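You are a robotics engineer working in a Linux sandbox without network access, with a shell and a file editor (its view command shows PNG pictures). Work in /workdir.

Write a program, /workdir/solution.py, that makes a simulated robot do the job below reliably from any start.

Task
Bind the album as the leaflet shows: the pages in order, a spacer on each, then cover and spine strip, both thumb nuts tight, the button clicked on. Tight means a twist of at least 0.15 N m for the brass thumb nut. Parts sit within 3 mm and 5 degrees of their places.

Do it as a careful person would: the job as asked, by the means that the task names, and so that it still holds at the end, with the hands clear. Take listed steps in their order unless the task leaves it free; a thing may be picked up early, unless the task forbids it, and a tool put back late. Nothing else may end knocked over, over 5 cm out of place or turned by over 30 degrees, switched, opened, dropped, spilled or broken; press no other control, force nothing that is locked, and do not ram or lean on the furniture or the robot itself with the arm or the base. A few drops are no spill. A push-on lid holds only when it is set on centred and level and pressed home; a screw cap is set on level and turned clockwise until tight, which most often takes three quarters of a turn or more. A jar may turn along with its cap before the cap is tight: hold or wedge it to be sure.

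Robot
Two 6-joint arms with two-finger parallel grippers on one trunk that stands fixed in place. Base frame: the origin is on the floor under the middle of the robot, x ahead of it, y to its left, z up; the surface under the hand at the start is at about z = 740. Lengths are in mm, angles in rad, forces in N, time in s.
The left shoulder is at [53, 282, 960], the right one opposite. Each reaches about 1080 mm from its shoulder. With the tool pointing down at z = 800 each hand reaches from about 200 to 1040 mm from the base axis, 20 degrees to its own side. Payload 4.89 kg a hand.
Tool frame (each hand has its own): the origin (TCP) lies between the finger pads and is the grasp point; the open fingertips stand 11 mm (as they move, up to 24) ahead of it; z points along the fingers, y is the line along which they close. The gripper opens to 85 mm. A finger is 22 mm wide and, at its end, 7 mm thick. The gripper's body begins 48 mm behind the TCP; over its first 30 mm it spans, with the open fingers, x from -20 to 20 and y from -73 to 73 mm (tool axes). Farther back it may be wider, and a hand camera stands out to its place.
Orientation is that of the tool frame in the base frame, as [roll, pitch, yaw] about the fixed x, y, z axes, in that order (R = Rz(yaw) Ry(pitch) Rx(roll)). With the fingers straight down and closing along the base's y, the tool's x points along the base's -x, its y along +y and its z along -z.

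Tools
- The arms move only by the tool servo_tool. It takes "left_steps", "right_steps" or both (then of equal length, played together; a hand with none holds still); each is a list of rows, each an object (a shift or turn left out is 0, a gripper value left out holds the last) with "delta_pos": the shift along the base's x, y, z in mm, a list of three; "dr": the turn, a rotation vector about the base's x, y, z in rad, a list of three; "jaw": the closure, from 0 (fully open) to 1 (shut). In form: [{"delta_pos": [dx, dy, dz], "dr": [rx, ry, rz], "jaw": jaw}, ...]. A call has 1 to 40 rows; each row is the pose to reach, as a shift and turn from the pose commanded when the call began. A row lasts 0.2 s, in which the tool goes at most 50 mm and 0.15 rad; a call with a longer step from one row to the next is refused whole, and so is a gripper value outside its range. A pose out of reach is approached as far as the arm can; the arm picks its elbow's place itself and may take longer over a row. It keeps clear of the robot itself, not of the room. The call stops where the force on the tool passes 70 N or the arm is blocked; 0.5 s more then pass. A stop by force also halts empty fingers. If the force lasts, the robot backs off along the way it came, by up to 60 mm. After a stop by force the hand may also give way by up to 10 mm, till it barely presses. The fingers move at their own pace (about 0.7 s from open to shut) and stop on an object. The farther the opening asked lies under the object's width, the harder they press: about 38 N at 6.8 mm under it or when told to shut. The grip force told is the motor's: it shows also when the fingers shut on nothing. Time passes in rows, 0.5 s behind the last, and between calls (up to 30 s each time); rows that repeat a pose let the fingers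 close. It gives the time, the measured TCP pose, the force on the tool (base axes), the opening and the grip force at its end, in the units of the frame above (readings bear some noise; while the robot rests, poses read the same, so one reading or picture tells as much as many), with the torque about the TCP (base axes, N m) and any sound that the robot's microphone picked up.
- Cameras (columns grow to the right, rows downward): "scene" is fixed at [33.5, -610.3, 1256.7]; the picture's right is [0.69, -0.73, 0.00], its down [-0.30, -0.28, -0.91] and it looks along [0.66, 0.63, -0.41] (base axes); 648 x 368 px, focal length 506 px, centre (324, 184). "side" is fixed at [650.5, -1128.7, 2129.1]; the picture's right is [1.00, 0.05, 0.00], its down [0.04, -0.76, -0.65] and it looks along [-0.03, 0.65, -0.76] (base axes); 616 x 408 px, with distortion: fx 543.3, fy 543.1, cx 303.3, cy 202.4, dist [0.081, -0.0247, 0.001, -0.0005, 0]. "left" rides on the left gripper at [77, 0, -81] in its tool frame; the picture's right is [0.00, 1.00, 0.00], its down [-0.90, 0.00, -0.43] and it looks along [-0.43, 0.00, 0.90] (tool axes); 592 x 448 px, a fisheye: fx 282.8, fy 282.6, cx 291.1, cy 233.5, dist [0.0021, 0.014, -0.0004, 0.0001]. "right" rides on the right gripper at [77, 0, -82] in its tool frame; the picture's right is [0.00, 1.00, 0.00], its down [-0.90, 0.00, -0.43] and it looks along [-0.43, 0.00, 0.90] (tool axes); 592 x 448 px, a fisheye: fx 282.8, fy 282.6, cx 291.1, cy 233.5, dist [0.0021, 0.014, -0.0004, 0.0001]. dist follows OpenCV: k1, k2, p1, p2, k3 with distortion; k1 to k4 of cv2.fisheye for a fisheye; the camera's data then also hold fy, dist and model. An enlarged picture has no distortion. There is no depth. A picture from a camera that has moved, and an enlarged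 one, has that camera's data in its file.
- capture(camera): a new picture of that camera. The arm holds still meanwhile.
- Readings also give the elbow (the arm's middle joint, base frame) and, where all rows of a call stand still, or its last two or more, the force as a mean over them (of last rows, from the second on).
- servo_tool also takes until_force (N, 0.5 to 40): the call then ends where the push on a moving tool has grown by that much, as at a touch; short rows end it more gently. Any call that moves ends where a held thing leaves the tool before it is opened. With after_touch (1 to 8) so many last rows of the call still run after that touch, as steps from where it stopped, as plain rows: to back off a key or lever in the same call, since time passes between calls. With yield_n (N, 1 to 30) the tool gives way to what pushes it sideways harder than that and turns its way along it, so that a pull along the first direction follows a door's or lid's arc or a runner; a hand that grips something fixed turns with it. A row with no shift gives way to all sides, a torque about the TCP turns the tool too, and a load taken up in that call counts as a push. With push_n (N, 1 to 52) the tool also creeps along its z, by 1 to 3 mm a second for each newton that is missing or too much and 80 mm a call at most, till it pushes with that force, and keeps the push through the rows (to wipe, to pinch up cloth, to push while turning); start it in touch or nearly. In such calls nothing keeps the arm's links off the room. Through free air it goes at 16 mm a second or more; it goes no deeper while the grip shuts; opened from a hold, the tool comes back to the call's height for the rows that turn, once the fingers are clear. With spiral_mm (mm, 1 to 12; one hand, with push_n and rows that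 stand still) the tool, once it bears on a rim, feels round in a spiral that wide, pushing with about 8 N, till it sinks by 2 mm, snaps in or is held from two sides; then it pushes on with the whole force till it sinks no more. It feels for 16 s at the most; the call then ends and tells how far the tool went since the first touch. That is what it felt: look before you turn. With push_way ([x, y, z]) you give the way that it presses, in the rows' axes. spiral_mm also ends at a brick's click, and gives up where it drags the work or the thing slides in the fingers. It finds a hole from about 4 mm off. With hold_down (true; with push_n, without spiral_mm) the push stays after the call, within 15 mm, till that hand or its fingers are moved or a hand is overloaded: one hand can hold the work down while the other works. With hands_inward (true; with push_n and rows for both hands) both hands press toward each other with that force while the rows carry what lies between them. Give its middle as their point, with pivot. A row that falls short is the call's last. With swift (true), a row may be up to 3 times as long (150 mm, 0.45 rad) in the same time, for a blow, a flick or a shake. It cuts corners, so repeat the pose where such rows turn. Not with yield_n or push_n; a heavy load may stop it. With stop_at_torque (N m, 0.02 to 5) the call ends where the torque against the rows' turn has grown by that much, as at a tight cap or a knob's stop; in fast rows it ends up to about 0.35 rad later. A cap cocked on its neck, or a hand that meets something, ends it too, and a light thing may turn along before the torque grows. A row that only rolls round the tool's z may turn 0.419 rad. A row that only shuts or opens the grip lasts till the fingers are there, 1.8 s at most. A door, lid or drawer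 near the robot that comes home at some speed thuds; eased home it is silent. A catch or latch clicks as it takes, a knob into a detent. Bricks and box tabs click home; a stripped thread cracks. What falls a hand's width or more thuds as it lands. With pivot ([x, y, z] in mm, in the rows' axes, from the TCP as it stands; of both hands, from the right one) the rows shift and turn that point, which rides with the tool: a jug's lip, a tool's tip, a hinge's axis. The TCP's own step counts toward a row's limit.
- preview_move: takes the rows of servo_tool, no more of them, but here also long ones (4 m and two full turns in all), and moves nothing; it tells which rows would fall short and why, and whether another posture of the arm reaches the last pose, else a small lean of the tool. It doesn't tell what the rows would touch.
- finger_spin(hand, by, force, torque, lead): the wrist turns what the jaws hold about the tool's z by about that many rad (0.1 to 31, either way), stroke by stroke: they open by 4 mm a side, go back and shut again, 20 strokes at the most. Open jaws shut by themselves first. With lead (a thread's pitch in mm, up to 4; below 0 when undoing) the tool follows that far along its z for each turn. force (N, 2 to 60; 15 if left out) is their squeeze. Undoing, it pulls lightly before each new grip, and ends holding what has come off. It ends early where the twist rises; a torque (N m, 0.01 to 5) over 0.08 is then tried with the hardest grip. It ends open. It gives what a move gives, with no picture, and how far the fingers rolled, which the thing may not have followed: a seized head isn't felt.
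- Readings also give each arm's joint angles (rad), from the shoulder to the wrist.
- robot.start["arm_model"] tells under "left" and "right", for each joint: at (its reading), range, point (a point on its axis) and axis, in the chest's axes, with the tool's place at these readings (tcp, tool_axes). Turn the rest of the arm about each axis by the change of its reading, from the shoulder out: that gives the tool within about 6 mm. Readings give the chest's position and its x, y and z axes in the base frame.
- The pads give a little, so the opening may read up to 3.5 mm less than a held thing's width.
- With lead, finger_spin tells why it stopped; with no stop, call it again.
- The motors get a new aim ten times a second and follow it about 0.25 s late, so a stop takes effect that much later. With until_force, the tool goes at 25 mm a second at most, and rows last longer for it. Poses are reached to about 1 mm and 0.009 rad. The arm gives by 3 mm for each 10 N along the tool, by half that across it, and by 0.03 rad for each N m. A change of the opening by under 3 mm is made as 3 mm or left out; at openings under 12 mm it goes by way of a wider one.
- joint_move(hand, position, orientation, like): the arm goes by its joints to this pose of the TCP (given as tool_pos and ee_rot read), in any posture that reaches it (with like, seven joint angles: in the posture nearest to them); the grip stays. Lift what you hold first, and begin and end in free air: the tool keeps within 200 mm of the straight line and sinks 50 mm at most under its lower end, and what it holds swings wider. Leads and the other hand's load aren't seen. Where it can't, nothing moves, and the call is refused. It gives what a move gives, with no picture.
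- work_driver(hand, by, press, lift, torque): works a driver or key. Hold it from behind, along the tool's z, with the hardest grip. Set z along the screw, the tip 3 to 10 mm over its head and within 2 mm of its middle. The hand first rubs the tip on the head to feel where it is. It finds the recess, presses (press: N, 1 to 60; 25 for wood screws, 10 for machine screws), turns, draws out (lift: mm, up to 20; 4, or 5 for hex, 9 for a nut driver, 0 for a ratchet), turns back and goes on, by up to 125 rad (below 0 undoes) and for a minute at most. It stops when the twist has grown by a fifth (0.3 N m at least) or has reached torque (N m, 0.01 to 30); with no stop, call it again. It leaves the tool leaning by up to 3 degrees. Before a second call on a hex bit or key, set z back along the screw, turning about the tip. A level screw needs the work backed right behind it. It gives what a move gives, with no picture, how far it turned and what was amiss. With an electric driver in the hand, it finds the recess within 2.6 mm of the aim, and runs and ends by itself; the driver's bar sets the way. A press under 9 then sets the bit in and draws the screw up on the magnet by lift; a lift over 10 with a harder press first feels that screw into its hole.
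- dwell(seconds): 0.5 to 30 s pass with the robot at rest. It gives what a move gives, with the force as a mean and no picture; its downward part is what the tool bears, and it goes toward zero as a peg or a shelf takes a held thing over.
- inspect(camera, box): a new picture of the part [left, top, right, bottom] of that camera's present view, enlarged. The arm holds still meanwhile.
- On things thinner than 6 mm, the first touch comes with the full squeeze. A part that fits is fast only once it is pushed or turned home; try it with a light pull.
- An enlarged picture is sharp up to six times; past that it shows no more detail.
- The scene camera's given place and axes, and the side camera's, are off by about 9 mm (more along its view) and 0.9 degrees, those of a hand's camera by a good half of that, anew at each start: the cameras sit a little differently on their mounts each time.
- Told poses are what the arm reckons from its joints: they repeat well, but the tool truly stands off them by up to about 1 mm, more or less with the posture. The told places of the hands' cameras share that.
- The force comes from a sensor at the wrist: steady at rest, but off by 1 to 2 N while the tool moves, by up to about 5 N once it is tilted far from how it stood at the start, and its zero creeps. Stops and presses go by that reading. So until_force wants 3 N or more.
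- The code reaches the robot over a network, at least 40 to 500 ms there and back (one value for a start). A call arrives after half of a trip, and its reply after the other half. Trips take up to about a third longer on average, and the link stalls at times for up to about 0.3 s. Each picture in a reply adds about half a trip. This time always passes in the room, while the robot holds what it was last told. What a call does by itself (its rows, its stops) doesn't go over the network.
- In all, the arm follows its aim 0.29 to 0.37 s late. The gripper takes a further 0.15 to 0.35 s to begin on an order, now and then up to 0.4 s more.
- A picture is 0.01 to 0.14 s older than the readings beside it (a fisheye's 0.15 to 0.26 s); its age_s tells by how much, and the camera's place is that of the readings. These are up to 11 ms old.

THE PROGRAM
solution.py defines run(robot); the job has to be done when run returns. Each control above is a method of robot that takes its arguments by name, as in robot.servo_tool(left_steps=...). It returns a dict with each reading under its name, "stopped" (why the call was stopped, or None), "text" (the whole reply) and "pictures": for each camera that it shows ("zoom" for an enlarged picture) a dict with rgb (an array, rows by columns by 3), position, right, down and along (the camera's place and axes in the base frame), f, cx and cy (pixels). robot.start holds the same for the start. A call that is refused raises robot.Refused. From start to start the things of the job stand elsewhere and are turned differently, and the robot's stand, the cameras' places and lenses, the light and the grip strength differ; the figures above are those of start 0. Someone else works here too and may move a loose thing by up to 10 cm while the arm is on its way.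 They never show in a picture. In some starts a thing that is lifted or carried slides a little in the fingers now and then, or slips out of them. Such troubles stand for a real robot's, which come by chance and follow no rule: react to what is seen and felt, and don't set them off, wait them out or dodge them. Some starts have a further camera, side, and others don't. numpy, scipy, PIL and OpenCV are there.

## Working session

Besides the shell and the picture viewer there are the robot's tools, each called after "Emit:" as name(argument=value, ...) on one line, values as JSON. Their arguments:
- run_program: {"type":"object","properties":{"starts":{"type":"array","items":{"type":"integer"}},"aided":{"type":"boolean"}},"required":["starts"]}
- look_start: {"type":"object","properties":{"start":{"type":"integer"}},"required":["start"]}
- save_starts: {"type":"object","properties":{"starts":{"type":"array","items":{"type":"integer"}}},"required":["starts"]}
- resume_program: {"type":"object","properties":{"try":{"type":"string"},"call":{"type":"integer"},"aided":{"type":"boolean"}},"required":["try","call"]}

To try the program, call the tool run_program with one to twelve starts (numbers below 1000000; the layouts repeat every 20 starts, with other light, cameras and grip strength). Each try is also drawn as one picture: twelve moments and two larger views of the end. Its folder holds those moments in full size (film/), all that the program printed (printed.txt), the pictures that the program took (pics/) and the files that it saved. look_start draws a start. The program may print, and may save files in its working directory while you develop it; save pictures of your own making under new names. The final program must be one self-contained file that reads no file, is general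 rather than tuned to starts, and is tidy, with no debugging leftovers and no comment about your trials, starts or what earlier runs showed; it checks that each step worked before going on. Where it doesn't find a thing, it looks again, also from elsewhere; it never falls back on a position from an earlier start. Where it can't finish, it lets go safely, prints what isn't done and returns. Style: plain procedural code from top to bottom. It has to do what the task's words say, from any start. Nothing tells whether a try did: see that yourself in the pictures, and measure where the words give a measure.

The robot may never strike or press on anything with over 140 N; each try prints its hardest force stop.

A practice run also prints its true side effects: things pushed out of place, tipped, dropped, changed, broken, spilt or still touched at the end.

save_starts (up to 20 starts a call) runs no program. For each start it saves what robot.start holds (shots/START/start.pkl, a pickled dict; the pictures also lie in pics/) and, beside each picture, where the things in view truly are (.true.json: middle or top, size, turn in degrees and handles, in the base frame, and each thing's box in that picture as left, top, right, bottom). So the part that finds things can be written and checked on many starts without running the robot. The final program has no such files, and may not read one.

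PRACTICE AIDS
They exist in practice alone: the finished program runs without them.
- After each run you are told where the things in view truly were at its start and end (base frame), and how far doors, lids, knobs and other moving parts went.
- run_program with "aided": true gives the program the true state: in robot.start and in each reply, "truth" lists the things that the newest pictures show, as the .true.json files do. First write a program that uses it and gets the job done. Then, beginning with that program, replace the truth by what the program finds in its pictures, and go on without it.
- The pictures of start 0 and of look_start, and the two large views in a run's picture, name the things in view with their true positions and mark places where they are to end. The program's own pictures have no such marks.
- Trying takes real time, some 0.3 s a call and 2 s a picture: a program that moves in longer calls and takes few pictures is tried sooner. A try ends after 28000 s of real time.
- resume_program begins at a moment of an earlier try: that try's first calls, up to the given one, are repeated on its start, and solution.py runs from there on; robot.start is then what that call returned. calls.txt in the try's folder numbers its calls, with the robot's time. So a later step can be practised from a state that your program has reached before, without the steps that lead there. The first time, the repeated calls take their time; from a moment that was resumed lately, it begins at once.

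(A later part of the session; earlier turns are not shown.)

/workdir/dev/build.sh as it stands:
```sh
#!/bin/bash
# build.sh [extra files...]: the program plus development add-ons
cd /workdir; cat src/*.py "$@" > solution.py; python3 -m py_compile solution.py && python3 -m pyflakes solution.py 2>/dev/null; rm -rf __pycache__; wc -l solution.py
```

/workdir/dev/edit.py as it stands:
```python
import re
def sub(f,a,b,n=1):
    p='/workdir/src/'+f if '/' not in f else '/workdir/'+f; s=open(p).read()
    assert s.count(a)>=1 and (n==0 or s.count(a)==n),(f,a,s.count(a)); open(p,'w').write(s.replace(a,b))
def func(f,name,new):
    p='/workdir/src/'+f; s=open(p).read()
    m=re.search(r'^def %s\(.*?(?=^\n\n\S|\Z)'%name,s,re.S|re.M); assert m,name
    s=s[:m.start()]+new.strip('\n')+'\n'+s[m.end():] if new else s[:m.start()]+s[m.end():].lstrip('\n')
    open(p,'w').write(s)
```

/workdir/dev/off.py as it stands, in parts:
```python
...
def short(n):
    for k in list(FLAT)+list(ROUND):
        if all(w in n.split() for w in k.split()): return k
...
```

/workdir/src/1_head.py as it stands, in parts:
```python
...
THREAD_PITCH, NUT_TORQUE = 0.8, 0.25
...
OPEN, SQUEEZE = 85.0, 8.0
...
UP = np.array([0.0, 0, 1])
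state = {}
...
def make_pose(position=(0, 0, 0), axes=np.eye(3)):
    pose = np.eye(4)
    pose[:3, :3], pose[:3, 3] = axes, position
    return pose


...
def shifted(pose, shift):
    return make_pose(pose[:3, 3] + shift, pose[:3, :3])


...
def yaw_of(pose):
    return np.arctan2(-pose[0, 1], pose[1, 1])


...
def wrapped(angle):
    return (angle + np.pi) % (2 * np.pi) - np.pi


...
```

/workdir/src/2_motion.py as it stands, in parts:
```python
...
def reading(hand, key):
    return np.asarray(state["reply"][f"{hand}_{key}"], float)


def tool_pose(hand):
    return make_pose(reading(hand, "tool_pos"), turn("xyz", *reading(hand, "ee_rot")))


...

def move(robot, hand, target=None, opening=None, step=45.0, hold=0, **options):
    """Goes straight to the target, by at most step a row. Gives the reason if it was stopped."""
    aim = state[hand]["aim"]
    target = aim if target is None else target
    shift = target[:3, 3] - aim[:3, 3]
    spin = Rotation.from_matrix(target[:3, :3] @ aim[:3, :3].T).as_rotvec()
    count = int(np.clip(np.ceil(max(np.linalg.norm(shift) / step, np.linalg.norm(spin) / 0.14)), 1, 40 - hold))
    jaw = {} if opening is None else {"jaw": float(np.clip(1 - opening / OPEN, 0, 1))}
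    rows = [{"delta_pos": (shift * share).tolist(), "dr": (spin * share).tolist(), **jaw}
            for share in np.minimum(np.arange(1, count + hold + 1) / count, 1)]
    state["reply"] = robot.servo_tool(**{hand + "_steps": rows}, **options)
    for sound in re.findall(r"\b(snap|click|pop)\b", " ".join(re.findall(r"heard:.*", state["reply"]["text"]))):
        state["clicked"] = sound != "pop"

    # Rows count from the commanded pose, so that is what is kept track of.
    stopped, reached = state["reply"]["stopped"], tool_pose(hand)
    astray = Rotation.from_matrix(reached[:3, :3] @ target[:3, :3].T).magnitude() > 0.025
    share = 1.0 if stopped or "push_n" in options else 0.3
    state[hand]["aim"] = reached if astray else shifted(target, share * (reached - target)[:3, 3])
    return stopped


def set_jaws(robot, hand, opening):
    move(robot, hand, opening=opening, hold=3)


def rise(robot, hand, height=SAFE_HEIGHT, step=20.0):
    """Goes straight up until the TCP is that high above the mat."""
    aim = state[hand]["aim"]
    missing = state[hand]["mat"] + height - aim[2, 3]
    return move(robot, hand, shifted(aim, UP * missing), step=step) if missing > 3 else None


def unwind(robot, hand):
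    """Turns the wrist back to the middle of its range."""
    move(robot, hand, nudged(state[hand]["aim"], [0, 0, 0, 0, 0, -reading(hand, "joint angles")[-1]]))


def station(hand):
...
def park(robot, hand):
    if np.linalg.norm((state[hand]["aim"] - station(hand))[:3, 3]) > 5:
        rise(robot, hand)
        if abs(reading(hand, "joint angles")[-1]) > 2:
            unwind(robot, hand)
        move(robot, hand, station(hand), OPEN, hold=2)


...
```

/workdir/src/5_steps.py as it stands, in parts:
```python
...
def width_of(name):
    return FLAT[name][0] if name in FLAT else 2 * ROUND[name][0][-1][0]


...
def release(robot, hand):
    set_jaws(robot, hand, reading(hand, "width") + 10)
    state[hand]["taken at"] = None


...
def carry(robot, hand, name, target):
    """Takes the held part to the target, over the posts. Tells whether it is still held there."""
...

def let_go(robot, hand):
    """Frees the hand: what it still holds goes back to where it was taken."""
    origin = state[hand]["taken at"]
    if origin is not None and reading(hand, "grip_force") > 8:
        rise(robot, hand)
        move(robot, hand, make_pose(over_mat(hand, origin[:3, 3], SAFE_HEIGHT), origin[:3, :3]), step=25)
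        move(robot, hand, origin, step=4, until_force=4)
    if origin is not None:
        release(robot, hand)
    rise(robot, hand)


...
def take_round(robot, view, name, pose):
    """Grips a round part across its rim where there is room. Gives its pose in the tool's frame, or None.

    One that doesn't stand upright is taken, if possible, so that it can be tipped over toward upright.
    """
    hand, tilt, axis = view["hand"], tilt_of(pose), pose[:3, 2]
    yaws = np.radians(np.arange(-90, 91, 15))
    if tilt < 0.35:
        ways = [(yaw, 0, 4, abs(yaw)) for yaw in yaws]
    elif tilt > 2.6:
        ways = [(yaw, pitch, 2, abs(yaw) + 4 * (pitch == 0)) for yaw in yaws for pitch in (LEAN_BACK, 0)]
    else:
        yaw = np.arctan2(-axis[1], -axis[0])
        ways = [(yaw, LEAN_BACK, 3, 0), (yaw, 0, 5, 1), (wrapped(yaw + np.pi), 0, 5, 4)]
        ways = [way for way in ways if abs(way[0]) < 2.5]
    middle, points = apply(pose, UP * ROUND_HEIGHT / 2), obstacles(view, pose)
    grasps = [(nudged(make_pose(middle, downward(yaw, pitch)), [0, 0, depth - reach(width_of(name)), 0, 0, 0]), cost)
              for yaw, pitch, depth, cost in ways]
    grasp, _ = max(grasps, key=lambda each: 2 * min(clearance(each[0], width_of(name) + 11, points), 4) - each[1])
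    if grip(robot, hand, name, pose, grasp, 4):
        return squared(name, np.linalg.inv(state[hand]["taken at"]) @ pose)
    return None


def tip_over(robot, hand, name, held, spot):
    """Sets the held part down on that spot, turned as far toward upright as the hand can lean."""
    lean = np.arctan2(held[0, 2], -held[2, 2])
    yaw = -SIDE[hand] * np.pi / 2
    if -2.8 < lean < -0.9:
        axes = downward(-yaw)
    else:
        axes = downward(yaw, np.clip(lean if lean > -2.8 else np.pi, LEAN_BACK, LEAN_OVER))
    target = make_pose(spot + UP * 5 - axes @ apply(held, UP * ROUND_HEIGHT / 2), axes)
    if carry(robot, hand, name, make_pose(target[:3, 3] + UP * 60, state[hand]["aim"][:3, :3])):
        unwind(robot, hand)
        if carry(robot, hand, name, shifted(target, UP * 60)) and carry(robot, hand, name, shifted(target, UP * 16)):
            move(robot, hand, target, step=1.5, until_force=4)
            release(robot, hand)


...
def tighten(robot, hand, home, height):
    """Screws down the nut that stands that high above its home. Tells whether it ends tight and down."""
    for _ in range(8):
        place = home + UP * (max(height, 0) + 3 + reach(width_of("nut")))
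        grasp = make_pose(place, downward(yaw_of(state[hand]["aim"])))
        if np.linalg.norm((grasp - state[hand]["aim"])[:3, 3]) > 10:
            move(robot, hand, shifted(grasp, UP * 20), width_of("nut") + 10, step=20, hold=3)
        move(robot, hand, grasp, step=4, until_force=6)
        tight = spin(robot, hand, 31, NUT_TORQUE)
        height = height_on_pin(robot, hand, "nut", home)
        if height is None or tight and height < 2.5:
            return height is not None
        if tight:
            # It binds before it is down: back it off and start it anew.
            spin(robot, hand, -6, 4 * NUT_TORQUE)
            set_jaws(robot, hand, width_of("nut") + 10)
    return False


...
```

```bash
cd /workdir; cat runs/013_start1/log.txt | cut -c1-330
```

```text
   3  797.8 open yaw 0.1 T [180.  70.  20.] F [ 0.5 -1.  -0.1] w 32.4 0.1 None
   4  797.8     nut -67.0 [795.0, 809.0]
   5  800.0 open yaw 20.7 T [170.  90.  20.] F [ 0.7 -0.8 -0.6] w 32.4 0.1 None
   7  803.2 grip yaw 20.7 T [150.  50.  20.] F [ 0.3 -0.5 -0.1] w 22.8 44.3 None
   8  803.2   * servo_tool left {'stop_at_torque': 0.1} [593.9, -10.8, 822.1] F [0.5, -0.5, -0.1] w 22.8 43.8 ['stopped in row 3 (left hand): the torque grew by the amount asked; the commanded pose is now the measured one']
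   8  804.3 turn 0.10 yaw 19.1 T [170.  50. -30.] F [ 0.5 -0.5 -0.1] w 22.8 43.8 stopped in row 3 (left hand): the torque grew by the amount asked; the commanded pose is now the measured one
   9  807.8 dwell yaw 19.4 T [190.  50.  10.] F [ 0.2 -0.4  0.2] w 22.8 44.3 None
  11  809.5     nut -67.0 [795.0, 809.0]
  12  811.2 open yaw 20.9 T [130.  60.  60.] F [ 0.4 -0.8 -0.4] w 32.7 0.1 None
  14  814.6 grip yaw 20.9 T [150.  90.  50.] F [ 0.2 -0.5  0.1] w 22.8 43.1 None
  15  814.6   * servo_tool left {'stop_at_torque': 0.15} [593.9, -11.1, 822.2] F [0.9, -0.7, 0.0] w 22.8 43.4 ['stopped in row 3 (left hand): the torque grew by the amount asked; the commanded pose is now the measured one']
  15  815.6 turn 0.15 yaw 20.0 T [260.  80. -30.] F [ 0.9 -0.7  0. ] w 22.8 43.4 stopped in row 3 (left hand): the torque grew by the amount asked; the commanded pose is now the measured one
  16  819.2 dwell yaw 20.0 T [280.  60.   0.] F [ 0.7 -0.6 -0.2] w 22.8 44.1 None
  18  821.0     nut -67.0 [795.0, 809.0]
  19  822.8 open yaw 20.5 T [160.  40.  20.] F [ 0.4 -0.9 -0.5] w 32.7 0.0 None
  21  826.0 grip yaw 20.5 T [180.  40.  30.] F [ 0.5 -0.8 -0.5] w 22.8 44.1 None
  22  826.0   * servo_tool left {'stop_at_torque': 0.2} [594.3, -10.4, 822.3] F [0.3, -0.1, -0.4] w 22.8 43.0 ['stopped in row 4 (left hand): the torque grew by the amount asked; the commanded pose is now the measured one']
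  22  827.1 turn 0.20 yaw 18.7 T [120. -50. -70.] F [ 0.3 -0.1 -0.4] w 22.8 43.0 stopped in row 4 (left hand): the torque grew by the amount asked; the commanded pose is now the measured one
  23  830.7 dwell yaw 18.9 T [140.  20.   0.] F [-0.3 -0.2 -0.6] w 22.8 43.6 None
  25  832.5     nut -67.0 [795.0, 809.0]
  26  834.3 open yaw 20.7 T [260. 110.  30.] F [ 0.7 -1.6 -0.6] w 32.7 0.0 None
  28  837.6 grip yaw 20.7 T [270. 130.  30.] F [ 0.3 -1.3  0.5] w 22.8 44.3 None
  29  837.6   * servo_tool left {'stop_at_torque': 0.25} [593.9, -11.2, 821.6] F [1.1, -0.5, -0.9] w 21.3 43.7 ['stopped in row 19 (left hand): the torque grew by the amount asked; the commanded pose is now the measured one']
  29  842.9 turn 0.25 yaw -4.6 T [240. 160. -10.] F [ 1.1 -0.5 -0.9] w 21.3 43.7 stopped in row 19 (left hand): the torque grew by the amount asked; the commanded pose is now the measured one
  30  846.4 dwell yaw -4.5 T [230. 280.  20.] F [ 1.  -0.5 -0.3] w 21.3 44.0 None
  32  848.3     nut -72.0 [795.0, 809.0]
  33  851.7 open yaw 60.7 T [210.  70.  60.] F [ 0.6 -1.2 -0.6] w 33.3 0.0 None
  35  855.0 grip yaw 60.7 T [240. 130.  60.] F [ 0.9 -1.2 -0.4] w 22.8 43.4 None
  36  855.0   * servo_tool left {'stop_at_torque': 0.3} [594.0, -10.6, 821.7] F [0.5, -0.8, -0.2] w 21.3 43.6 ['stopped in row 19 (left hand): the torque grew by the amount asked; the commanded pose is now the measured one']
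  36  860.7 turn 0.30 yaw 35.2 T [210.  60. -10.] F [ 0.5 -0.8 -0.2] w 21.3 43.6 stopped in row 19 (left hand): the torque grew by the amount asked; the commanded pose is now the measured one
  37  864.2 dwell yaw 35.3 T [160.  80.  20.] F [-0.1  0.   0.4] w 21.3 44.1 None
  39  866.1     nut -77.0 [795.0, 809.0]
  40  868.2 open yaw 55.7 T [170. -10.  20.] F [ 0.  -1.  -0.8] w 33.3 0.0 None
  42  871.4 grip yaw 55.7 T [190.  40.  30.] F [ 0.5 -0.5 -0.9] w 22.8 43.5 None
  43  871.4   * servo_tool left {'stop_at_torque': 0.35} [594.1, -11.0, 821.7] F [1.3, -0.4, -0.6] w 21.3 43.2 ['stopped in row 19 (left hand): the torque grew by the amount asked; the commanded pose is now the measured one']
  43  877.2 turn 0.35 yaw 30.9 T [130. 160.   0.] F [ 1.3 -0.4 -0.6] w 21.3 43.2 stopped in row 19 (left hand): the torque grew by the amount asked; the commanded pose is now the measured one
  44  880.7 dwell yaw 31.0 T [140. 170.  30.] F [ 1.2 -0.2 -0.5] w 21.3 43.3 None
  46  882.6     nut -81.0 [795.0, 809.0]
  47  884.8 open yaw 51.4 T [140. 120.  40.] F [ 0.8 -0.8 -0.5] w 33.3 0.0 None
  49  888.0 grip yaw 51.9 T [170.  70.  40.] F [ 0.2  0.  -0.1] w 22.8 43.8 None
  50  888.0   * servo_tool left {'stop_at_torque': 0.45} [594.0, -11.2, 821.8] F [0.7, -1.3, -0.9] w 21.6 43.8 ['stopped in row 32 (left hand): the torque grew by the amount asked; the commanded pose is now the measured one']
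  50  897.6 turn 0.45 yaw 10.0 T [280.  80. -30.] F [ 0.7 -1.3 -0.9] w 21.6 43.8 stopped in row 32 (left hand): the torque grew by the amount asked; the commanded pose is now the measured one
  51  901.2 dwell yaw 10.1 T [270.  80.  20.] F [ 0.1 -0.9 -0.3] w 21.6 43.6 None
  53  903.2     nut -100.0 [795.0, 809.0]
  57  909.8 open yaw 0.4 T [220. -60.  70.] F [-0.3 -1.3 -0.7] w 33.3 0.0 None
  58  909.8     nut -54.0 [795.0, 809.0]
  59  909.8   * finger_spin left {'by': 3, 'torque': 0.25, 'force': 15, 'lead': 0.8} [513.1, -10.7, 821.8] F [0.5, -1.2, -0.7] w 33.6 0.1 ['fingers rolled: 0.017', 'strokes: 2', 'stopped: the twist at the wrist rose to the torque asked for']
  60  922.1     nut -65.0 [795.0, 809.0]
  61  922.1   * finger_spin left {'by': 3, 'torque': 0.25, 'force': 60, 'lead': 0.8} [513.1, -10.6, 821.9] F [0.3, -1.7, -0.6] w 33.3 0.1 ['fingers rolled: 0.017', 'strokes: 2', 'stopped: the twist at the wrist rose to the torque asked for']
  62  935.5     nut -74.0 [795.0, 809.0]
  63  935.5   * finger_spin left {'by': 3, 'torque': 0.35, 'force': 15, 'lead': 0.8} [513.0, -10.7, 822.0] F [0.2, -1.1, -0.7] w 32.4 0.0 ['fingers rolled: 0.017', 'strokes: 2', 'stopped: the twist at the wrist rose to the torque asked for']
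  64  948.3     nut -82.0 [795.0, 809.0]
  65  948.3   * finger_spin left {'by': 3, 'torque': 0.45, 'force': 15, 'lead': 0.8} [512.9, -10.3, 822.1] F [0.2, -0.8, -0.5] w 32.4 0.1 ['fingers rolled: 0.105', 'strokes: 2', 'stopped: the twist at the wrist rose to the torque asked for']
  66  961.5     nut -95.0 [795.0, 809.0]
  67  962.7 END real 580 s, cpu 1 s
```

```bash
cd /workdir; cat > /tmp/e.py <<'EOF'
exec(open('/workdir/dev/edit.py').read())
func('2_motion.py','move','''
def move(robot, hand, target=None, opening=None, step=45.0, hold=0, **options):
    """Goes straight to the target, by at most step a row. Tells whether it was stopped or fell short."""
    aim = state[hand]["aim"]
    target = aim if target is None else target
    if abs(yaw_of(target) - yaw_of(aim)) > 3 and abs(wrapped(yaw_of(target) - yaw_of(aim))) > 0.2:
        # The wrist can't turn through the back, so it goes by way of the front.
        unwind(robot, hand)
        aim = state[hand]["aim"]
    spin = Rotation.from_matrix(target[:3, :3] @ aim[:3, :3].T).as_rotvec()
    return move_by(robot, hand, (target - aim)[:3, 3], spin, opening, step, hold, **options)
''')
sub('2_motion.py','def move(robot','''def move_by(robot, hand, shift, spin, opening=None, step=45.0, hold=0, **options):
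    aim = state[hand]["aim"]
    target = make_pose(aim[:3, 3] + shift, Rotation.from_rotvec(spin).as_matrix() @ aim[:3, :3])
    count = int(np.clip(np.ceil(max(np.linalg.norm(shift) / step, np.linalg.norm(spin) / 0.14)), 1, 40 - hold))
    jaw = {} if opening is None else {"jaw": float(np.clip(1 - opening / OPEN, 0, 1))}
    rows = [{"delta_pos": (shift * share).tolist(), "dr": (spin * share).tolist(), **jaw}
            for share in np.minimum(np.arange(1, count + hold + 1) / count, 1)]
    state["reply"] = reply = robot.servo_tool(**{hand + "_steps": rows}, **options)
    for sound in re.findall(r"\\b(snap|click|pop)\\b", " ".join(re.findall(r"heard:.*", reply["text"]))):
        state["clicked"] = sound != "pop"

    # Rows count from the commanded pose, so that is what is kept track of.
    stopped, reached = bool(reply["stopped"]) or "out of reach" in reply["text"], tool_pose(hand)
    astray = Rotation.from_matrix(reached[:3, :3] @ target[:3, :3].T).magnitude() > 0.025
    share = 1.0 if stopped or "push_n" in options else 0.3
    state[hand]["aim"] = reached if astray else shifted(target, share * (reached - target)[:3, 3])
    return stopped


def move(robot''')
func('2_motion.py','unwind','''
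def unwind(robot, hand):
    """Turns the hand about the vertical until the wrist is in the middle of its range."""
    move_by(robot, hand, np.zeros(3), -UP * reading(hand, "joint angles")[-1])
''')
sub('2_motion.py','''        if abs(reading(hand, "joint angles")[-1]) > 2:
            unwind(robot, hand)
''','')
sub('2_motion.py','''    return move(robot, hand, shifted(aim, UP * missing), step=step) if missing > 3 else None''','''    if missing > 3:
        move(robot, hand, shifted(aim, UP * missing), step=step)''')
sub('5_steps.py','''        ways = [way for way in ways if abs(way[0]) < 2.5]''','''        ways = [way for way in ways if abs(way[0] + reading(hand, "joint angles")[0]) < 2.8]''')
sub('5_steps.py','''    if carry(robot, hand, name, make_pose(target[:3, 3] + UP * 60, state[hand]["aim"][:3, :3])):
        unwind(robot, hand)
        if carry(robot, hand, name, shifted(target, UP * 60)) and carry(robot, hand, name, shifted(target, UP * 16)):
            move(robot, hand, target, step=1.5, until_force=4)
            release(robot, hand)
''','''    ways = [make_pose(target[:3, 3] + UP * 60, state[hand]["aim"][:3, :3]), shifted(target, UP * 60),
            shifted(target, UP * 16)]
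    if all(carry(robot, hand, name, way) for way in ways):
        move(robot, hand, target, step=1.5, until_force=4)
        release(robot, hand)
''')
sub('5_steps.py','''        let_go(robot, hand)
        unwind(robot, hand)
''','''        let_go(robot, hand)
''')
func('5_steps.py','spin','''
def spin_nut(robot, hand, angle, torque):
    """Turns the nut between the fingers. Tells whether the twist rose to that torque."""
    state["reply"] = robot.finger_spin(hand=hand, by=angle, torque=torque, lead=float(np.sign(angle)) * THREAD_PITCH)
    state[hand]["aim"], reason = tool_pose(hand), state["reply"]["stopped"] or ""
    if reading(hand, "width") < width_of("nut") + 5:
        set_jaws(robot, hand, width_of("nut") + 10)
    return "torque asked for" in reason
''')
sub('5_steps.py','''        tight = spin(robot, hand, 31, NUT_TORQUE)
''','''        tight = spin_nut(robot, hand, 31, NUT_TORQUE) and spin_nut(robot, hand, 3, NUT_TORQUE)
''')
sub('5_steps.py','''            spin(robot, hand, -6, 4 * NUT_TORQUE)
            set_jaws(robot, hand, width_of("nut") + 10)
''','''            spin_nut(robot, hand, -6, 4 * NUT_TORQUE)
''')
EOF
python3 /tmp/e.py; dev/build.sh dev/debug.py; nproc
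```

```text
1192 solution.py
2
```

Emit:
run_program(starts=[22,23,24,25,26,27,28,30,32,33,34,35], aided=true)

```text
start 22: the program ran to its end; ended at 1023 s after 424 calls; force stops 0; side effects: none; picture: runs/014_start22/film.png
truly, at the start (base frame, mm): green album page middle [683.0, 295.0, 762.0], turned -90.0 degrees; kraft spacer middle [683.0, -280.0, 761.0], turned -90.0 degrees; pink album page middle [578.0, 95.0, 762.0], turned -90.0 degrees; kraft spacer middle [683.0, -327.0, 761.0], turned -90.0 degrees; yellow album page middle [711.0, 145.0, 762.0], turned -90.0 degrees; kraft spacer middle [683.0, -374.0, 761.0], turned -90.0 degrees; blue album page middle [578.0, 195.0, 762.0], turned -90.0 degrees; kraft spacer middle [711.0, -233.0, 761.0], turned -90.0 degrees; album front cover middle [578.0, -155.0, 764.0], turned -90.0 degrees; red spine strip middle [578.0, -230.0, 760.0], turned -90.0 degrees; brass thumb nut middle [655.0, -32.0, 755.0], turned -43.0 degrees; brass thumb nut middle [722.0, 89.0, 755.0], turned -161.0 degrees; ivory cover button middle [767.0, 33.0, 755.0], turned 89.0 degrees; album back cover middle [553.0, -30.0, 783.0], turned -90.0 degrees; album project board middle [623.0, -30.0, 752.0], turned -90.0 degrees; album leaflet middle [893.0, -30.0, 873.0], turned -90.0 degrees
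truly, at the end (base frame, mm): green album page middle [553.0, -31.0, 767.0], turned -90.0 degrees; kraft spacer middle [553.0, -12.0, 768.0], turned -90.0 degrees; pink album page middle [552.0, -31.0, 774.0], turned -90.0 degrees; kraft spacer middle [553.0, -12.0, 781.0], turned -90.0 degrees; yellow album page middle [552.0, -31.0, 780.0], turned -90.0 degrees; kraft spacer middle [553.0, -12.0, 775.0], turned -90.0 degrees; blue album page middle [553.0, -31.0, 787.0], turned -90.0 degrees; kraft spacer middle [553.0, -12.0, 788.0], turned -90.0 degrees; album front cover middle [553.0, -31.0, 795.0], turned -90.0 degrees; red spine strip middle [553.0, -12.0, 794.0], turned -90.0 degrees; brass thumb nut middle [512.0, -12.0, 802.0], turned -88.0 degrees; brass thumb nut middle [592.0, -12.0, 802.0], turned 159.0 degrees; ivory cover button middle [548.0, -39.0, 799.0], turned -2.0 degrees; album project board middle [623.0, -30.0, 752.0], turned -90.0 degrees; album back cover middle [552.0, -31.0, 783.0], turned -90.0 degrees; album leaflet middle [893.0, -30.0, 873.0], turned -90.0 degrees
The album is bound.
 424 1022.5 END real 2270 s, cpu 51 s ; retries: [' spacer [553']

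start 23: the program ran to its end; ended at 1016 s after 464 calls; force stops 0; side effects: none; picture: runs/014_start23/film.png
truly, at the start (base frame, mm): green album page middle [733.0, 295.0, 762.0], turned -90.0 degrees; kraft spacer middle [733.0, -280.0, 761.0], turned -90.0 degrees; pink album page middle [628.0, 95.0, 762.0], turned -90.0 degrees; kraft spacer middle [733.0, -327.0, 761.0], turned -90.0 degrees; yellow album page middle [761.0, 145.0, 762.0], turned -90.0 degrees; kraft spacer middle [733.0, -374.0, 761.0], turned -90.0 degrees; blue album page middle [628.0, 195.0, 762.0], turned -90.0 degrees; kraft spacer middle [761.0, -233.0, 761.0], turned -90.0 degrees; album front cover middle [628.0, -155.0, 764.0], turned -90.0 degrees; red spine strip middle [628.0, -230.0, 760.0], turned -90.0 degrees; brass thumb nut middle [738.0, -43.0, 755.0], turned -77.0 degrees; brass thumb nut middle [811.0, -65.0, 755.0], turned -9.0 degrees; ivory cover button middle [714.0, 24.0, 755.0], turned -115.0 degrees; album back cover middle [603.0, -30.0, 783.0], turned -90.0 degrees; album project board middle [673.0, -30.0, 752.0], turned -90.0 degrees
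truly, at the end (base frame, mm): green album page middle [602.0, -31.0, 767.0], turned -89.0 degrees; kraft spacer middle [603.0, -11.0, 768.0], turned -89.0 degrees; pink album page middle [602.0, -31.0, 774.0], turned -90.0 degrees; kraft spacer middle [602.0, -12.0, 781.0], turned -89.0 degrees; yellow album page middle [602.0, -31.0, 780.0], turned -89.0 degrees; kraft spacer middle [602.0, -12.0, 775.0], turned -89.0 degrees; blue album page middle [602.0, -31.0, 787.0], turned -90.0 degrees; kraft spacer middle [602.0, -12.0, 788.0], turned -90.0 degrees; album front cover middle [602.0, -30.0, 795.0], turned -90.0 degrees; red spine strip middle [603.0, -12.0, 794.0], turned -90.0 degrees; brass thumb nut middle [642.0, -12.0, 802.0], turned -119.0 degrees; brass thumb nut middle [811.0, -65.0, 755.0], turned -9.0 degrees; ivory cover button middle [714.0, 24.0, 755.0], turned -115.0 degrees; album project board middle [673.0, -30.0, 752.0], turned -90.0 degrees; album back cover middle [602.0, -31.0, 783.0], turned -90.0 degrees; album leaflet middle [943.0, -30.0, 873.0], turned -90.0 degrees
Stopped: the nut cannot be set in its place. Not done: second thumb nut, button.
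 464 1015.6 END real 1626 s, cpu 81 s ; retries: [' nut [538.  ', ' nut [522.1 ', ' nut [544.  ', ' nut [547.2 ', ' nut [606.8 ', ' nut [547.9 ', ' nut [588.3 ']

start 24: the program ran to its end; ended at 1027 s after 478 calls; force stops 0; side effects: none; picture: runs/014_start24/film.png
truly, at the start (base frame, mm): green album page middle [783.0, 295.0, 762.0], turned -90.0 degrees; kraft spacer middle [783.0, -280.0, 761.0], turned -90.0 degrees; pink album page middle [678.0, 95.0, 762.0], turned -90.0 degrees; kraft spacer middle [783.0, -327.0, 761.0], turned -90.0 degrees; yellow album page middle [811.0, 145.0, 762.0], turned -90.0 degrees; kraft spacer middle [783.0, -374.0, 761.0], turned -90.0 degrees; blue album page middle [678.0, 195.0, 762.0], turned -90.0 degrees; kraft spacer middle [811.0, -233.0, 761.0], turned -90.0 degrees; album front cover middle [678.0, -155.0, 764.0], turned -90.0 degrees; red spine strip middle [678.0, -230.0, 760.0], turned -90.0 degrees; brass thumb nut middle [780.0, -153.0, 755.0], turned -92.0 degrees; brass thumb nut middle [855.0, -50.0, 755.0], turned -24.0 degrees; ivory cover button middle [764.0, 88.0, 755.0], turned -6.0 degrees; album back cover middle [653.0, -30.0, 783.0], turned -90.0 degrees; album project board middle [723.0, -30.0, 752.0], turned -90.0 degrees
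truly, at the end (base frame, mm): green album page middle [654.0, -30.0, 767.0], turned -89.0 degrees; kraft spacer middle [654.0, -11.0, 768.0], turned -89.0 degrees; pink album page middle [654.0, -30.0, 774.0], turned -89.0 degrees; kraft spacer middle [654.0, -11.0, 775.0], turned -89.0 degrees; yellow album page middle [654.0, -30.0, 780.0], turned -89.0 degrees; kraft spacer middle [653.0, -11.0, 781.0], turned -89.0 degrees; blue album page middle [653.0, -30.0, 787.0], turned -89.0 degrees; kraft spacer middle [654.0, -11.0, 788.0], turned -89.0 degrees; album front cover middle [654.0, -29.0, 795.0], turned -89.0 degrees; red spine strip middle [654.0, -11.0, 794.0], turned -90.0 degrees; brass thumb nut middle [693.0, -10.0, 802.0], turned -147.0 degrees; brass thumb nut middle [613.0, -11.0, 802.0], turned -77.0 degrees; ivory cover button middle [649.0, -37.0, 799.0], turned -96.0 degrees; album project board middle [723.0, -30.0, 752.0], turned -90.0 degrees; album back cover middle [654.0, -30.0, 783.0], turned -90.0 degrees; album leaflet middle [995.0, -22.0, 873.0], turned -89.0 degrees
The album is bound.
 478 1027.0 END real 2108 s, cpu 52 s ; retries: [' spacer [653', ' spacer [653', ' spacer [653']

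start 25: the program ran to its end; ended at 923 s after 422 calls; force stops 0; side effects: none; picture: runs/014_start25/film.png
truly, at the start (base frame, mm): green album page middle [683.0, 295.0, 762.0], turned -90.0 degrees; kraft spacer middle [683.0, -280.0, 761.0], turned -90.0 degrees; pink album page middle [578.0, 95.0, 762.0], turned -90.0 degrees; kraft spacer middle [683.0, -327.0, 761.0], turned -90.0 degrees; yellow album page middle [711.0, 145.0, 762.0], turned -90.0 degrees; kraft spacer middle [683.0, -374.0, 761.0], turned -90.0 degrees; blue album page middle [578.0, 195.0, 762.0], turned -90.0 degrees; kraft spacer middle [711.0, -233.0, 761.0], turned -90.0 degrees; album front cover middle [578.0, -155.0, 764.0], turned -90.0 degrees; red spine strip middle [578.0, -230.0, 760.0], turned -90.0 degrees; brass thumb nut middle [672.0, -117.0, 755.0], turned 89.0 degrees; brass thumb nut middle [596.0, 25.0, 755.0], turned 179.0 degrees; ivory cover button middle [763.0, -82.0, 755.0], turned 2.0 degrees; album back cover middle [553.0, -30.0, 783.0], turned -90.0 degrees; album project board middle [623.0, -30.0, 752.0], turned -90.0 degrees
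truly, at the end (base frame, mm): green album page middle [553.0, -30.0, 767.0], turned -90.0 degrees; kraft spacer middle [553.0, -11.0, 781.0], turned -90.0 degrees; pink album page middle [552.0, -30.0, 774.0], turned -89.0 degrees; kraft spacer middle [553.0, -11.0, 768.0], turned -90.0 degrees; yellow album page middle [552.0, -30.0, 780.0], turned -90.0 degrees; kraft spacer middle [553.0, -11.0, 775.0], turned -90.0 degrees; blue album page middle [552.0, -30.0, 786.0], turned -90.0 degrees; kraft spacer middle [553.0, -11.0, 788.0], turned -90.0 degrees; album front cover middle [552.0, -30.0, 795.0], turned -90.0 degrees; red spine strip middle [552.0, -11.0, 794.0], turned -90.0 degrees; brass thumb nut middle [592.0, -11.0, 802.0], turned 42.0 degrees; brass thumb nut middle [512.0, -12.0, 802.0], turned -136.0 degrees; ivory cover button middle [548.0, -38.0, 799.0], turned 105.0 degrees; album project board middle [623.0, -30.0, 752.0], turned -90.0 degrees; album back cover middle [552.0, -30.0, 783.0], turned -90.0 degrees; album leaflet middle [897.0, -44.0, 873.0], turned -91.0 degrees
The album is bound.
 422  923.2 END real 1842 s, cpu 55 s ; retries: [' nut [481.1 ']

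start 26: the program ran to its end; ended at 1024 s after 412 calls; force stops 0; side effects: none; picture: runs/014_start26/film.png
truly, at the start (base frame, mm): green album page middle [683.0, 295.0, 762.0], turned -90.0 degrees; kraft spacer middle [683.0, -280.0, 761.0], turned -90.0 degrees; pink album page middle [578.0, 95.0, 762.0], turned -90.0 degrees; kraft spacer middle [683.0, -327.0, 761.0], turned -90.0 degrees; yellow album page middle [711.0, 145.0, 762.0], turned -90.0 degrees; kraft spacer middle [683.0, -374.0, 761.0], turned -90.0 degrees; blue album page middle [578.0, 195.0, 762.0], turned -90.0 degrees; kraft spacer middle [711.0, -233.0, 761.0], turned -90.0 degrees; album front cover middle [578.0, -155.0, 764.0], turned -90.0 degrees; red spine strip middle [578.0, -230.0, 760.0], turned -90.0 degrees; brass thumb nut middle [716.0, -186.0, 755.0], turned 120.0 degrees; brass thumb nut middle [750.0, -12.0, 755.0], turned -175.0 degrees; ivory cover button middle [688.0, -6.0, 755.0], turned 150.0 degrees; album back cover middle [553.0, -30.0, 783.0], turned -90.0 degrees; album project board middle [623.0, -30.0, 752.0], turned -90.0 degrees; album leaflet middle [893.0, -30.0, 873.0], turned -90.0 degrees
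truly, at the end (base frame, mm): green album page middle [552.0, -30.0, 767.0], turned -90.0 degrees; kraft spacer middle [553.0, -10.0, 768.0], turned -90.0 degrees; pink album page middle [552.0, -30.0, 774.0], turned -90.0 degrees; kraft spacer middle [553.0, -11.0, 781.0], turned -90.0 degrees; yellow album page middle [553.0, -29.0, 780.0], turned -90.0 degrees; kraft spacer middle [553.0, -11.0, 775.0], turned -90.0 degrees; blue album page middle [552.0, -29.0, 786.0], turned -90.0 degrees; kraft spacer middle [553.0, -11.0, 788.0], turned -90.0 degrees; album front cover middle [552.0, -29.0, 795.0], turned -90.0 degrees; red spine strip middle [552.0, -11.0, 794.0], turned -90.0 degrees; brass thumb nut middle [592.0, -11.0, 802.0], turned 70.0 degrees; brass thumb nut middle [512.0, -11.0, 802.0], turned 137.0 degrees; ivory cover button middle [547.0, -37.0, 799.0], turned 60.0 degrees; album back cover middle [552.0, -30.0, 783.0], turned -90.0 degrees; album project board middle [623.0, -30.0, 752.0], turned -90.0 degrees; album leaflet middle [893.0, -30.0, 873.0], turned -90.0 degrees
The album is bound.
 412 1023.4 END real 2003 s, cpu 71 s ; retries: [' blue page [']

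start 27: the program ran to its end; ended at 912 s after 402 calls; force stops 0; side effects: none; picture: runs/014_start27/film.png
truly, at the start (base frame, mm): green album page middle [683.0, 295.0, 762.0], turned -90.0 degrees; kraft spacer middle [683.0, -280.0, 761.0], turned -90.0 degrees; pink album page middle [578.0, 95.0, 762.0], turned -90.0 degrees; kraft spacer middle [683.0, -327.0, 761.0], turned -90.0 degrees; yellow album page middle [711.0, 145.0, 762.0], turned -90.0 degrees; kraft spacer middle [683.0, -374.0, 761.0], turned -90.0 degrees; blue album page middle [578.0, 195.0, 762.0], turned -90.0 degrees; kraft spacer middle [711.0, -233.0, 761.0], turned -90.0 degrees; album front cover middle [578.0, -155.0, 764.0], turned -90.0 degrees; red spine strip middle [578.0, -230.0, 760.0], turned -90.0 degrees; brass thumb nut middle [722.0, -97.0, 755.0], turned -56.0 degrees; brass thumb nut middle [686.0, -30.0, 755.0], turned 178.0 degrees; ivory cover button middle [729.0, 32.0, 755.0], turned 30.0 degrees; album back cover middle [553.0, -30.0, 783.0], turned -90.0 degrees; album project board middle [623.0, -30.0, 752.0], turned -90.0 degrees; album leaflet middle [895.0, -14.0, 873.0], turned -90.0 degrees
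truly, at the end (base frame, mm): green album page middle [554.0, -30.0, 767.0], turned -89.0 degrees; kraft spacer middle [553.0, -11.0, 768.0], turned -89.0 degrees; pink album page middle [553.0, -30.0, 774.0], turned -89.0 degrees; kraft spacer middle [553.0, -11.0, 775.0], turned -89.0 degrees; yellow album page middle [553.0, -30.0, 780.0], turned -89.0 degrees; kraft spacer middle [554.0, -11.0, 781.0], turned -89.0 degrees; blue album page middle [554.0, -30.0, 787.0], turned -89.0 degrees; kraft spacer middle [554.0, -11.0, 788.0], turned -89.0 degrees; album front cover middle [554.0, -29.0, 795.0], turned -89.0 degrees; red spine strip middle [553.0, -11.0, 794.0], turned -89.0 degrees; brass thumb nut middle [594.0, -11.0, 802.0], turned -99.0 degrees; brass thumb nut middle [514.0, -11.0, 802.0], turned 131.0 degrees; ivory cover button middle [549.0, -37.0, 799.0], turned -60.0 degrees; album back cover middle [554.0, -30.0, 783.0], turned -90.0 degrees; album project board middle [623.0, -30.0, 752.0], turned -90.0 degrees; album leaflet middle [895.0, -14.0, 873.0], turned -90.0 degrees
The album is bound.
 402  912.3 END real 1820 s, cpu 46 s ; retries: []

start 28: the program ran to its end; ended at 1064 s after 514 calls; force stops 0; side effects: none; picture: runs/014_start28/film.png
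truly, at the start (base frame, mm): green album page middle [683.0, 295.0, 762.0], turned -90.0 degrees; kraft spacer middle [683.0, -280.0, 761.0], turned -90.0 degrees; pink album page middle [578.0, 95.0, 762.0], turned -90.0 degrees; kraft spacer middle [683.0, -327.0, 761.0], turned -90.0 degrees; yellow album page middle [711.0, 145.0, 762.0], turned -90.0 degrees; kraft spacer middle [683.0, -374.0, 761.0], turned -90.0 degrees; blue album page middle [578.0, 195.0, 762.0], turned -90.0 degrees; kraft spacer middle [711.0, -233.0, 761.0], turned -90.0 degrees; album front cover middle [578.0, -155.0, 764.0], turned -90.0 degrees; red spine strip middle [578.0, -230.0, 760.0], turned -90.0 degrees; brass thumb nut middle [719.0, -193.0, 755.0], turned 102.0 degrees; brass thumb nut middle [656.0, -73.0, 755.0], turned 180.0 degrees; ivory cover button middle [714.0, -38.0, 755.0], turned 33.0 degrees; album back cover middle [553.0, -30.0, 783.0], turned -90.0 degrees; album project board middle [623.0, -30.0, 752.0], turned -90.0 degrees; album leaflet middle [893.0, -30.0, 873.0], turned -90.0 degrees
truly, at the end (base frame, mm): green album page middle [553.0, -30.0, 767.0], turned -90.0 degrees; kraft spacer middle [552.0, -11.0, 775.0], turned -90.0 degrees; pink album page middle [552.0, -30.0, 774.0], turned -90.0 degrees; kraft spacer middle [553.0, -11.0, 768.0], turned -90.0 degrees; yellow album page middle [552.0, -30.0, 780.0], turned -90.0 degrees; kraft spacer middle [553.0, -11.0, 781.0], turned -90.0 degrees; blue album page middle [552.0, -30.0, 786.0], turned -90.0 degrees; kraft spacer middle [553.0, -11.0, 788.0], turned -90.0 degrees; album front cover middle [553.0, -30.0, 795.0], turned -90.0 degrees; red spine strip middle [553.0,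 -11.0, 794.0], turned -90.0 degrees; brass thumb nut middle [593.0, -12.0, 802.0], turned 57.0 degrees; brass thumb nut middle [513.0, -11.0, 802.0], turned -73.0 degrees; ivory cover button middle [548.0, -38.0, 799.0], turned 88.0 degrees; album back cover middle [553.0, -30.0, 783.0], turned -91.0 degrees; album project board middle [623.0, -30.0, 752.0], turned -90.0 degrees; album leaflet middle [893.0, -30.0, 873.0], turned -90.0 degrees
The album is bound.
 514 1064.0 END real 2422 s, cpu 55 s ; retries: [' spacer [554', ' nut [656.3 ', ' nut [654.5 ', ' nut [ 552.2', ' nut [ 528.6', ' nut [ 552.4']

start 30: the program ran to its end; ended at 1060 s after 429 calls; force stops 0; side effects: none; picture: runs/014_start30/film.png
truly, at the start (base frame, mm): green album page middle [783.0, 295.0, 762.0], turned -90.0 degrees; kraft spacer middle [783.0, -280.0, 761.0], turned -90.0 degrees; pink album page middle [678.0, 95.0, 762.0], turned -90.0 degrees; kraft spacer middle [783.0, -327.0, 761.0], turned -90.0 degrees; yellow album page middle [811.0, 145.0, 762.0], turned -90.0 degrees; kraft spacer middle [783.0, -374.0, 761.0], turned -90.0 degrees; blue album page middle [678.0, 195.0, 762.0], turned -90.0 degrees; kraft spacer middle [811.0, -233.0, 761.0], turned -90.0 degrees; album front cover middle [678.0, -155.0, 764.0], turned -90.0 degrees; red spine strip middle [678.0, -230.0, 760.0], turned -90.0 degrees; brass thumb nut middle [700.0, -98.0, 755.0], turned -112.0 degrees; brass thumb nut middle [856.0, -187.0, 755.0], turned 102.0 degrees; ivory cover button middle [826.0, 69.0, 755.0], turned 151.0 degrees; album back cover middle [653.0, -30.0, 783.0], turned -90.0 degrees; album project board middle [723.0, -30.0, 752.0], turned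 -90.0 degrees
truly, at the end (base frame, mm): green album page middle [653.0, -30.0, 767.0], turned -90.0 degrees; kraft spacer middle [654.0, -11.0, 775.0], turned -89.0 degrees; pink album page middle [653.0, -29.0, 774.0], turned -90.0 degrees; kraft spacer middle [653.0, -10.0, 768.0], turned -90.0 degrees; yellow album page middle [653.0, -30.0, 780.0], turned -90.0 degrees; kraft spacer middle [653.0, -11.0, 781.0], turned -89.0 degrees; blue album page middle [653.0, -30.0, 786.0], turned -90.0 degrees; kraft spacer middle [653.0, -11.0, 788.0], turned -90.0 degrees; album front cover middle [654.0, -29.0, 795.0], turned -90.0 degrees; red spine strip middle [653.0, -11.0, 794.0], turned -90.0 degrees; brass thumb nut middle [693.0, -11.0, 802.0], turned -98.0 degrees; brass thumb nut middle [613.0, -11.0, 802.0], turned 60.0 degrees; ivory cover button middle [649.0, -37.0, 799.0], turned 61.0 degrees; album project board middle [723.0, -30.0, 752.0], turned -90.0 degrees; album back cover middle [653.0, -30.0, 783.0], turned -90.0 degrees; album leaflet middle [994.0, -68.0, 873.0], turned -89.0 degrees
The album is bound.
 429 1060.4 END real 2177 s, cpu 66 s ; retries: [' blue page [', ' blue page [', ' nut [ 855.8']

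start 32: the program ran to its end; ended at 908 s after 404 calls; force stops 0; side effects: none; picture: runs/014_start32/film.png
truly, at the start (base frame, mm): green album page middle [683.0, 295.0, 762.0], turned -90.0 degrees; kraft spacer middle [683.0, -280.0, 761.0], turned -90.0 degrees; pink album page middle [578.0, 95.0, 762.0], turned -90.0 degrees; kraft spacer middle [683.0, -327.0, 761.0], turned -90.0 degrees; yellow album page middle [711.0, 145.0, 762.0], turned -90.0 degrees; kraft spacer middle [683.0, -374.0, 761.0], turned -90.0 degrees; blue album page middle [578.0, 195.0, 762.0], turned -90.0 degrees; kraft spacer middle [711.0, -233.0, 761.0], turned -90.0 degrees; album front cover middle [578.0, -155.0, 764.0], turned -90.0 degrees; red spine strip middle [578.0, -230.0, 760.0], turned -90.0 degrees; brass thumb nut middle [729.0, -9.0, 755.0], turned 121.0 degrees; brass thumb nut middle [682.0, -194.0, 755.0], turned 93.0 degrees; ivory cover button middle [723.0, -119.0, 755.0], turned -27.0 degrees; album back cover middle [553.0, -30.0, 783.0], turned -90.0 degrees; album project board middle [623.0, -30.0, 752.0], turned -90.0 degrees; album leaflet middle [893.0, -30.0, 873.0], turned -90.0 degrees
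truly, at the end (base frame, mm): green album page middle [552.0, -30.0, 767.0], turned -90.0 degrees; kraft spacer middle [552.0, -11.0, 768.0], turned -90.0 degrees; pink album page middle [552.0, -30.0, 774.0], turned -90.0 degrees; kraft spacer middle [553.0, -11.0, 775.0], turned -90.0 degrees; yellow album page middle [552.0, -30.0, 780.0], turned -90.0 degrees; kraft spacer middle [552.0, -11.0, 781.0], turned -90.0 degrees; blue album page middle [552.0, -31.0, 786.0], turned -90.0 degrees; kraft spacer middle [553.0, -12.0, 788.0], turned -90.0 degrees; album front cover middle [552.0, -30.0, 795.0], turned -90.0 degrees; red spine strip middle [552.0, -12.0, 794.0], turned -90.0 degrees; brass thumb nut middle [512.0, -11.0, 802.0], turned 60.0 degrees; brass thumb nut middle [592.0, -11.0, 802.0], turned 49.0 degrees; ivory cover button middle [547.0, -38.0, 799.0], turned 55.0 degrees; album back cover middle [552.0, -30.0, 783.0], turned -90.0 degrees; album project board middle [623.0, -30.0, 752.0], turned -90.0 degrees; album leaflet middle [893.0, -30.0, 873.0], turned -90.0 degrees
The album is bound.
 404  907.9 END real 2150 s, cpu 47 s ; retries: []

start 33: the program ran to its end; ended at 861 s after 460 calls; force stops 0; side effects: none; picture: runs/014_start33/film.png
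truly, at the start (base frame, mm): green album page middle [733.0, 295.0, 762.0], turned -90.0 degrees; kraft spacer middle [733.0, -280.0, 761.0], turned -90.0 degrees; pink album page middle [628.0, 95.0, 762.0], turned -90.0 degrees; kraft spacer middle [733.0, -327.0, 761.0], turned -90.0 degrees; yellow album page middle [761.0, 145.0, 762.0], turned -90.0 degrees; kraft spacer middle [733.0, -374.0, 761.0], turned -90.0 degrees; blue album page middle [628.0, 195.0, 762.0], turned -90.0 degrees; kraft spacer middle [761.0, -233.0, 761.0], turned -90.0 degrees; album front cover middle [628.0, -155.0, 764.0], turned -90.0 degrees; red spine strip middle [628.0, -230.0, 760.0], turned -90.0 degrees; brass thumb nut middle [809.0, -161.0, 755.0], turned 45.0 degrees; brass thumb nut middle [731.0, -27.0, 755.0], turned -99.0 degrees; ivory cover button middle [776.0, 23.0, 755.0], turned 45.0 degrees; album back cover middle [603.0, -30.0, 783.0], turned -90.0 degrees; album project board middle [673.0, -30.0, 752.0], turned -90.0 degrees
truly, at the end (base frame, mm): green album page middle [604.0, -29.0, 767.0], turned -90.0 degrees; kraft spacer middle [604.0, -10.0, 775.0], turned -90.0 degrees; pink album page middle [604.0, -29.0, 774.0], turned -90.0 degrees; kraft spacer middle [604.0, -10.0, 768.0], turned -90.0 degrees; yellow album page middle [604.0, -29.0, 780.0], turned -90.0 degrees; kraft spacer middle [604.0, -10.0, 781.0], turned -90.0 degrees; blue album page middle [604.0, -29.0, 787.0], turned -90.0 degrees; kraft spacer middle [604.0, -10.0, 788.0], turned -89.0 degrees; album front cover middle [604.0, -29.0, 795.0], turned -90.0 degrees; red spine strip middle [603.0, -10.0, 794.0], turned -90.0 degrees; brass thumb nut middle [809.0,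 -161.0, 755.0], turned 45.0 degrees; brass thumb nut middle [644.0, -10.0, 802.0], turned -146.0 degrees; ivory cover button middle [776.0, 23.0, 755.0], turned 45.0 degrees; album back cover middle [604.0, -29.0, 783.0], turned -90.0 degrees; album project board middle [673.0, -30.0, 752.0], turned -90.0 degrees; album leaflet middle [947.0, -47.0, 873.0], turned -90.0 degrees
Stopped: the nut cannot be set in its place. Not done: second thumb nut, button.
 460  861.4 END real 1547 s, cpu 88 s ; retries: [' nut [541.1 ', ' nut [539.5 ', ' nut [535.  ', ' nut [638.5 ', ' nut [771.1 ', ' nut [776.5 ', ' nut [758.3 ']

start 34: the program ran to its end; ended at 900 s after 457 calls; force stops 0; side effects: none; picture: runs/014_start34/film.png
truly, at the start (base frame, mm): green album page middle [683.0, 295.0, 762.0], turned -90.0 degrees; kraft spacer middle [683.0, -280.0, 761.0], turned -90.0 degrees; pink album page middle [578.0, 95.0, 762.0], turned -90.0 degrees; kraft spacer middle [683.0, -327.0, 761.0], turned -90.0 degrees; yellow album page middle [711.0, 145.0, 762.0], turned -90.0 degrees; kraft spacer middle [683.0, -374.0, 761.0], turned -90.0 degrees; blue album page middle [578.0, 195.0, 762.0], turned -90.0 degrees; kraft spacer middle [711.0, -233.0, 761.0], turned -90.0 degrees; album front cover middle [578.0, -155.0, 764.0], turned -90.0 degrees; red spine strip middle [578.0, -230.0, 760.0], turned -90.0 degrees; brass thumb nut middle [731.0, 52.0, 755.0], turned 151.0 degrees; brass thumb nut middle [769.0, -136.0, 755.0], turned 92.0 degrees; ivory cover button middle [749.0, 93.0, 755.0], turned 94.0 degrees; album back cover middle [553.0, -30.0, 783.0], turned -90.0 degrees; album leaflet middle [893.0, -30.0, 873.0], turned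 -90.0 degrees; album project board middle [623.0, -30.0, 752.0], turned -90.0 degrees
truly, at the end (base frame, mm): green album page middle [553.0, -30.0, 767.0], turned -89.0 degrees; kraft spacer middle [552.0, -12.0, 775.0], turned -89.0 degrees; pink album page middle [553.0, -30.0, 774.0], turned -89.0 degrees; kraft spacer middle [552.0, -11.0, 768.0], turned -89.0 degrees; yellow album page middle [553.0, -30.0, 780.0], turned -89.0 degrees; kraft spacer middle [553.0, -12.0, 781.0], turned -90.0 degrees; blue album page middle [553.0, -30.0, 787.0], turned -89.0 degrees; kraft spacer middle [553.0, -12.0, 788.0], turned -89.0 degrees; album front cover middle [552.0, -30.0, 795.0], turned -90.0 degrees; red spine strip middle [553.0, -12.0, 794.0], turned -90.0 degrees; brass thumb nut middle [593.0, -11.0, 802.0], turned 112.0 degrees; brass thumb nut middle [769.0, -136.0, 755.0], turned 92.0 degrees; ivory cover button middle [749.0, 93.0, 755.0], turned 94.0 degrees; album project board middle [623.0, -30.0, 752.0], turned -90.0 degrees; album back cover middle [553.0, -30.0, 783.0], turned -90.0 degrees; album leaflet middle [893.0, -30.0, 873.0], turned -90.0 degrees
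Stopped: the nut cannot be set in its place. Not done: second thumb nut, button.
 457  900.2 END real 1555 s, cpu 65 s ; retries: [' nut [495.2 ', ' nut [480.3 ', ' nut [490.6 ', ' nut [ 595.9', ' nut [482.6 ', ' nut [472.8 ', ' nut [457.2 ']

start 35: the program ran to its end; ended at 940 s after 417 calls; force stops 0; side effects: none; picture: runs/014_start35/film.png
truly, at the start (base frame, mm): green album page middle [733.0, 345.0, 762.0], turned -90.0 degrees; kraft spacer middle [733.0, -230.0, 761.0], turned -90.0 degrees; pink album page middle [628.0, 145.0, 762.0], turned -90.0 degrees; kraft spacer middle [733.0, -277.0, 761.0], turned -90.0 degrees; yellow album page middle [761.0, 195.0, 762.0], turned -90.0 degrees; kraft spacer middle [733.0, -324.0, 761.0], turned -90.0 degrees; blue album page middle [628.0, 245.0, 762.0], turned -90.0 degrees; kraft spacer middle [761.0, -183.0, 761.0], turned -90.0 degrees; album front cover middle [628.0, -105.0, 764.0], turned -90.0 degrees; red spine strip middle [628.0, -180.0, 760.0], turned -90.0 degrees; brass thumb nut middle [772.0, 0.0, 755.0], turned 45.0 degrees; brass thumb nut middle [721.0, -114.0, 755.0], turned -61.0 degrees; ivory cover button middle [685.0, -43.0, 755.0], turned 161.0 degrees; album back cover middle [603.0, 20.0, 783.0], turned -90.0 degrees; album project board middle [673.0, 20.0, 752.0], turned -90.0 degrees
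truly, at the end (base frame, mm): green album page middle [604.0, 20.0, 767.0], turned -90.0 degrees; kraft spacer middle [604.0, 39.0, 768.0], turned -90.0 degrees; pink album page middle [603.0, 20.0, 774.0], turned -90.0 degrees; kraft spacer middle [604.0, 39.0, 775.0], turned -89.0 degrees; yellow album page middle [603.0, 20.0, 780.0], turned -90.0 degrees; kraft spacer middle [603.0, 39.0, 781.0], turned -90.0 degrees; blue album page middle [603.0, 20.0, 786.0], turned -90.0 degrees; kraft spacer middle [604.0, 39.0, 788.0], turned -90.0 degrees; album front cover middle [603.0, 21.0, 795.0], turned -89.0 degrees; red spine strip middle [603.0, 39.0, 794.0], turned -90.0 degrees; brass thumb nut middle [564.0, 39.0, 802.0], turned -34.0 degrees; brass thumb nut middle [644.0, 39.0, 802.0], turned -111.0 degrees; ivory cover button middle [599.0, 13.0, 799.0], turned -95.0 degrees; album back cover middle [604.0, 20.0, 783.0], turned -90.0 degrees; album project board middle [673.0, 20.0, 752.0], turned -90.0 degrees; album leaflet middle [942.0, 35.0, 873.0], turned -90.0 degrees
The album is bound.
 417  939.5 END real 1938 s, cpu 47 s ; retries: [' nut [773.1 ']
```

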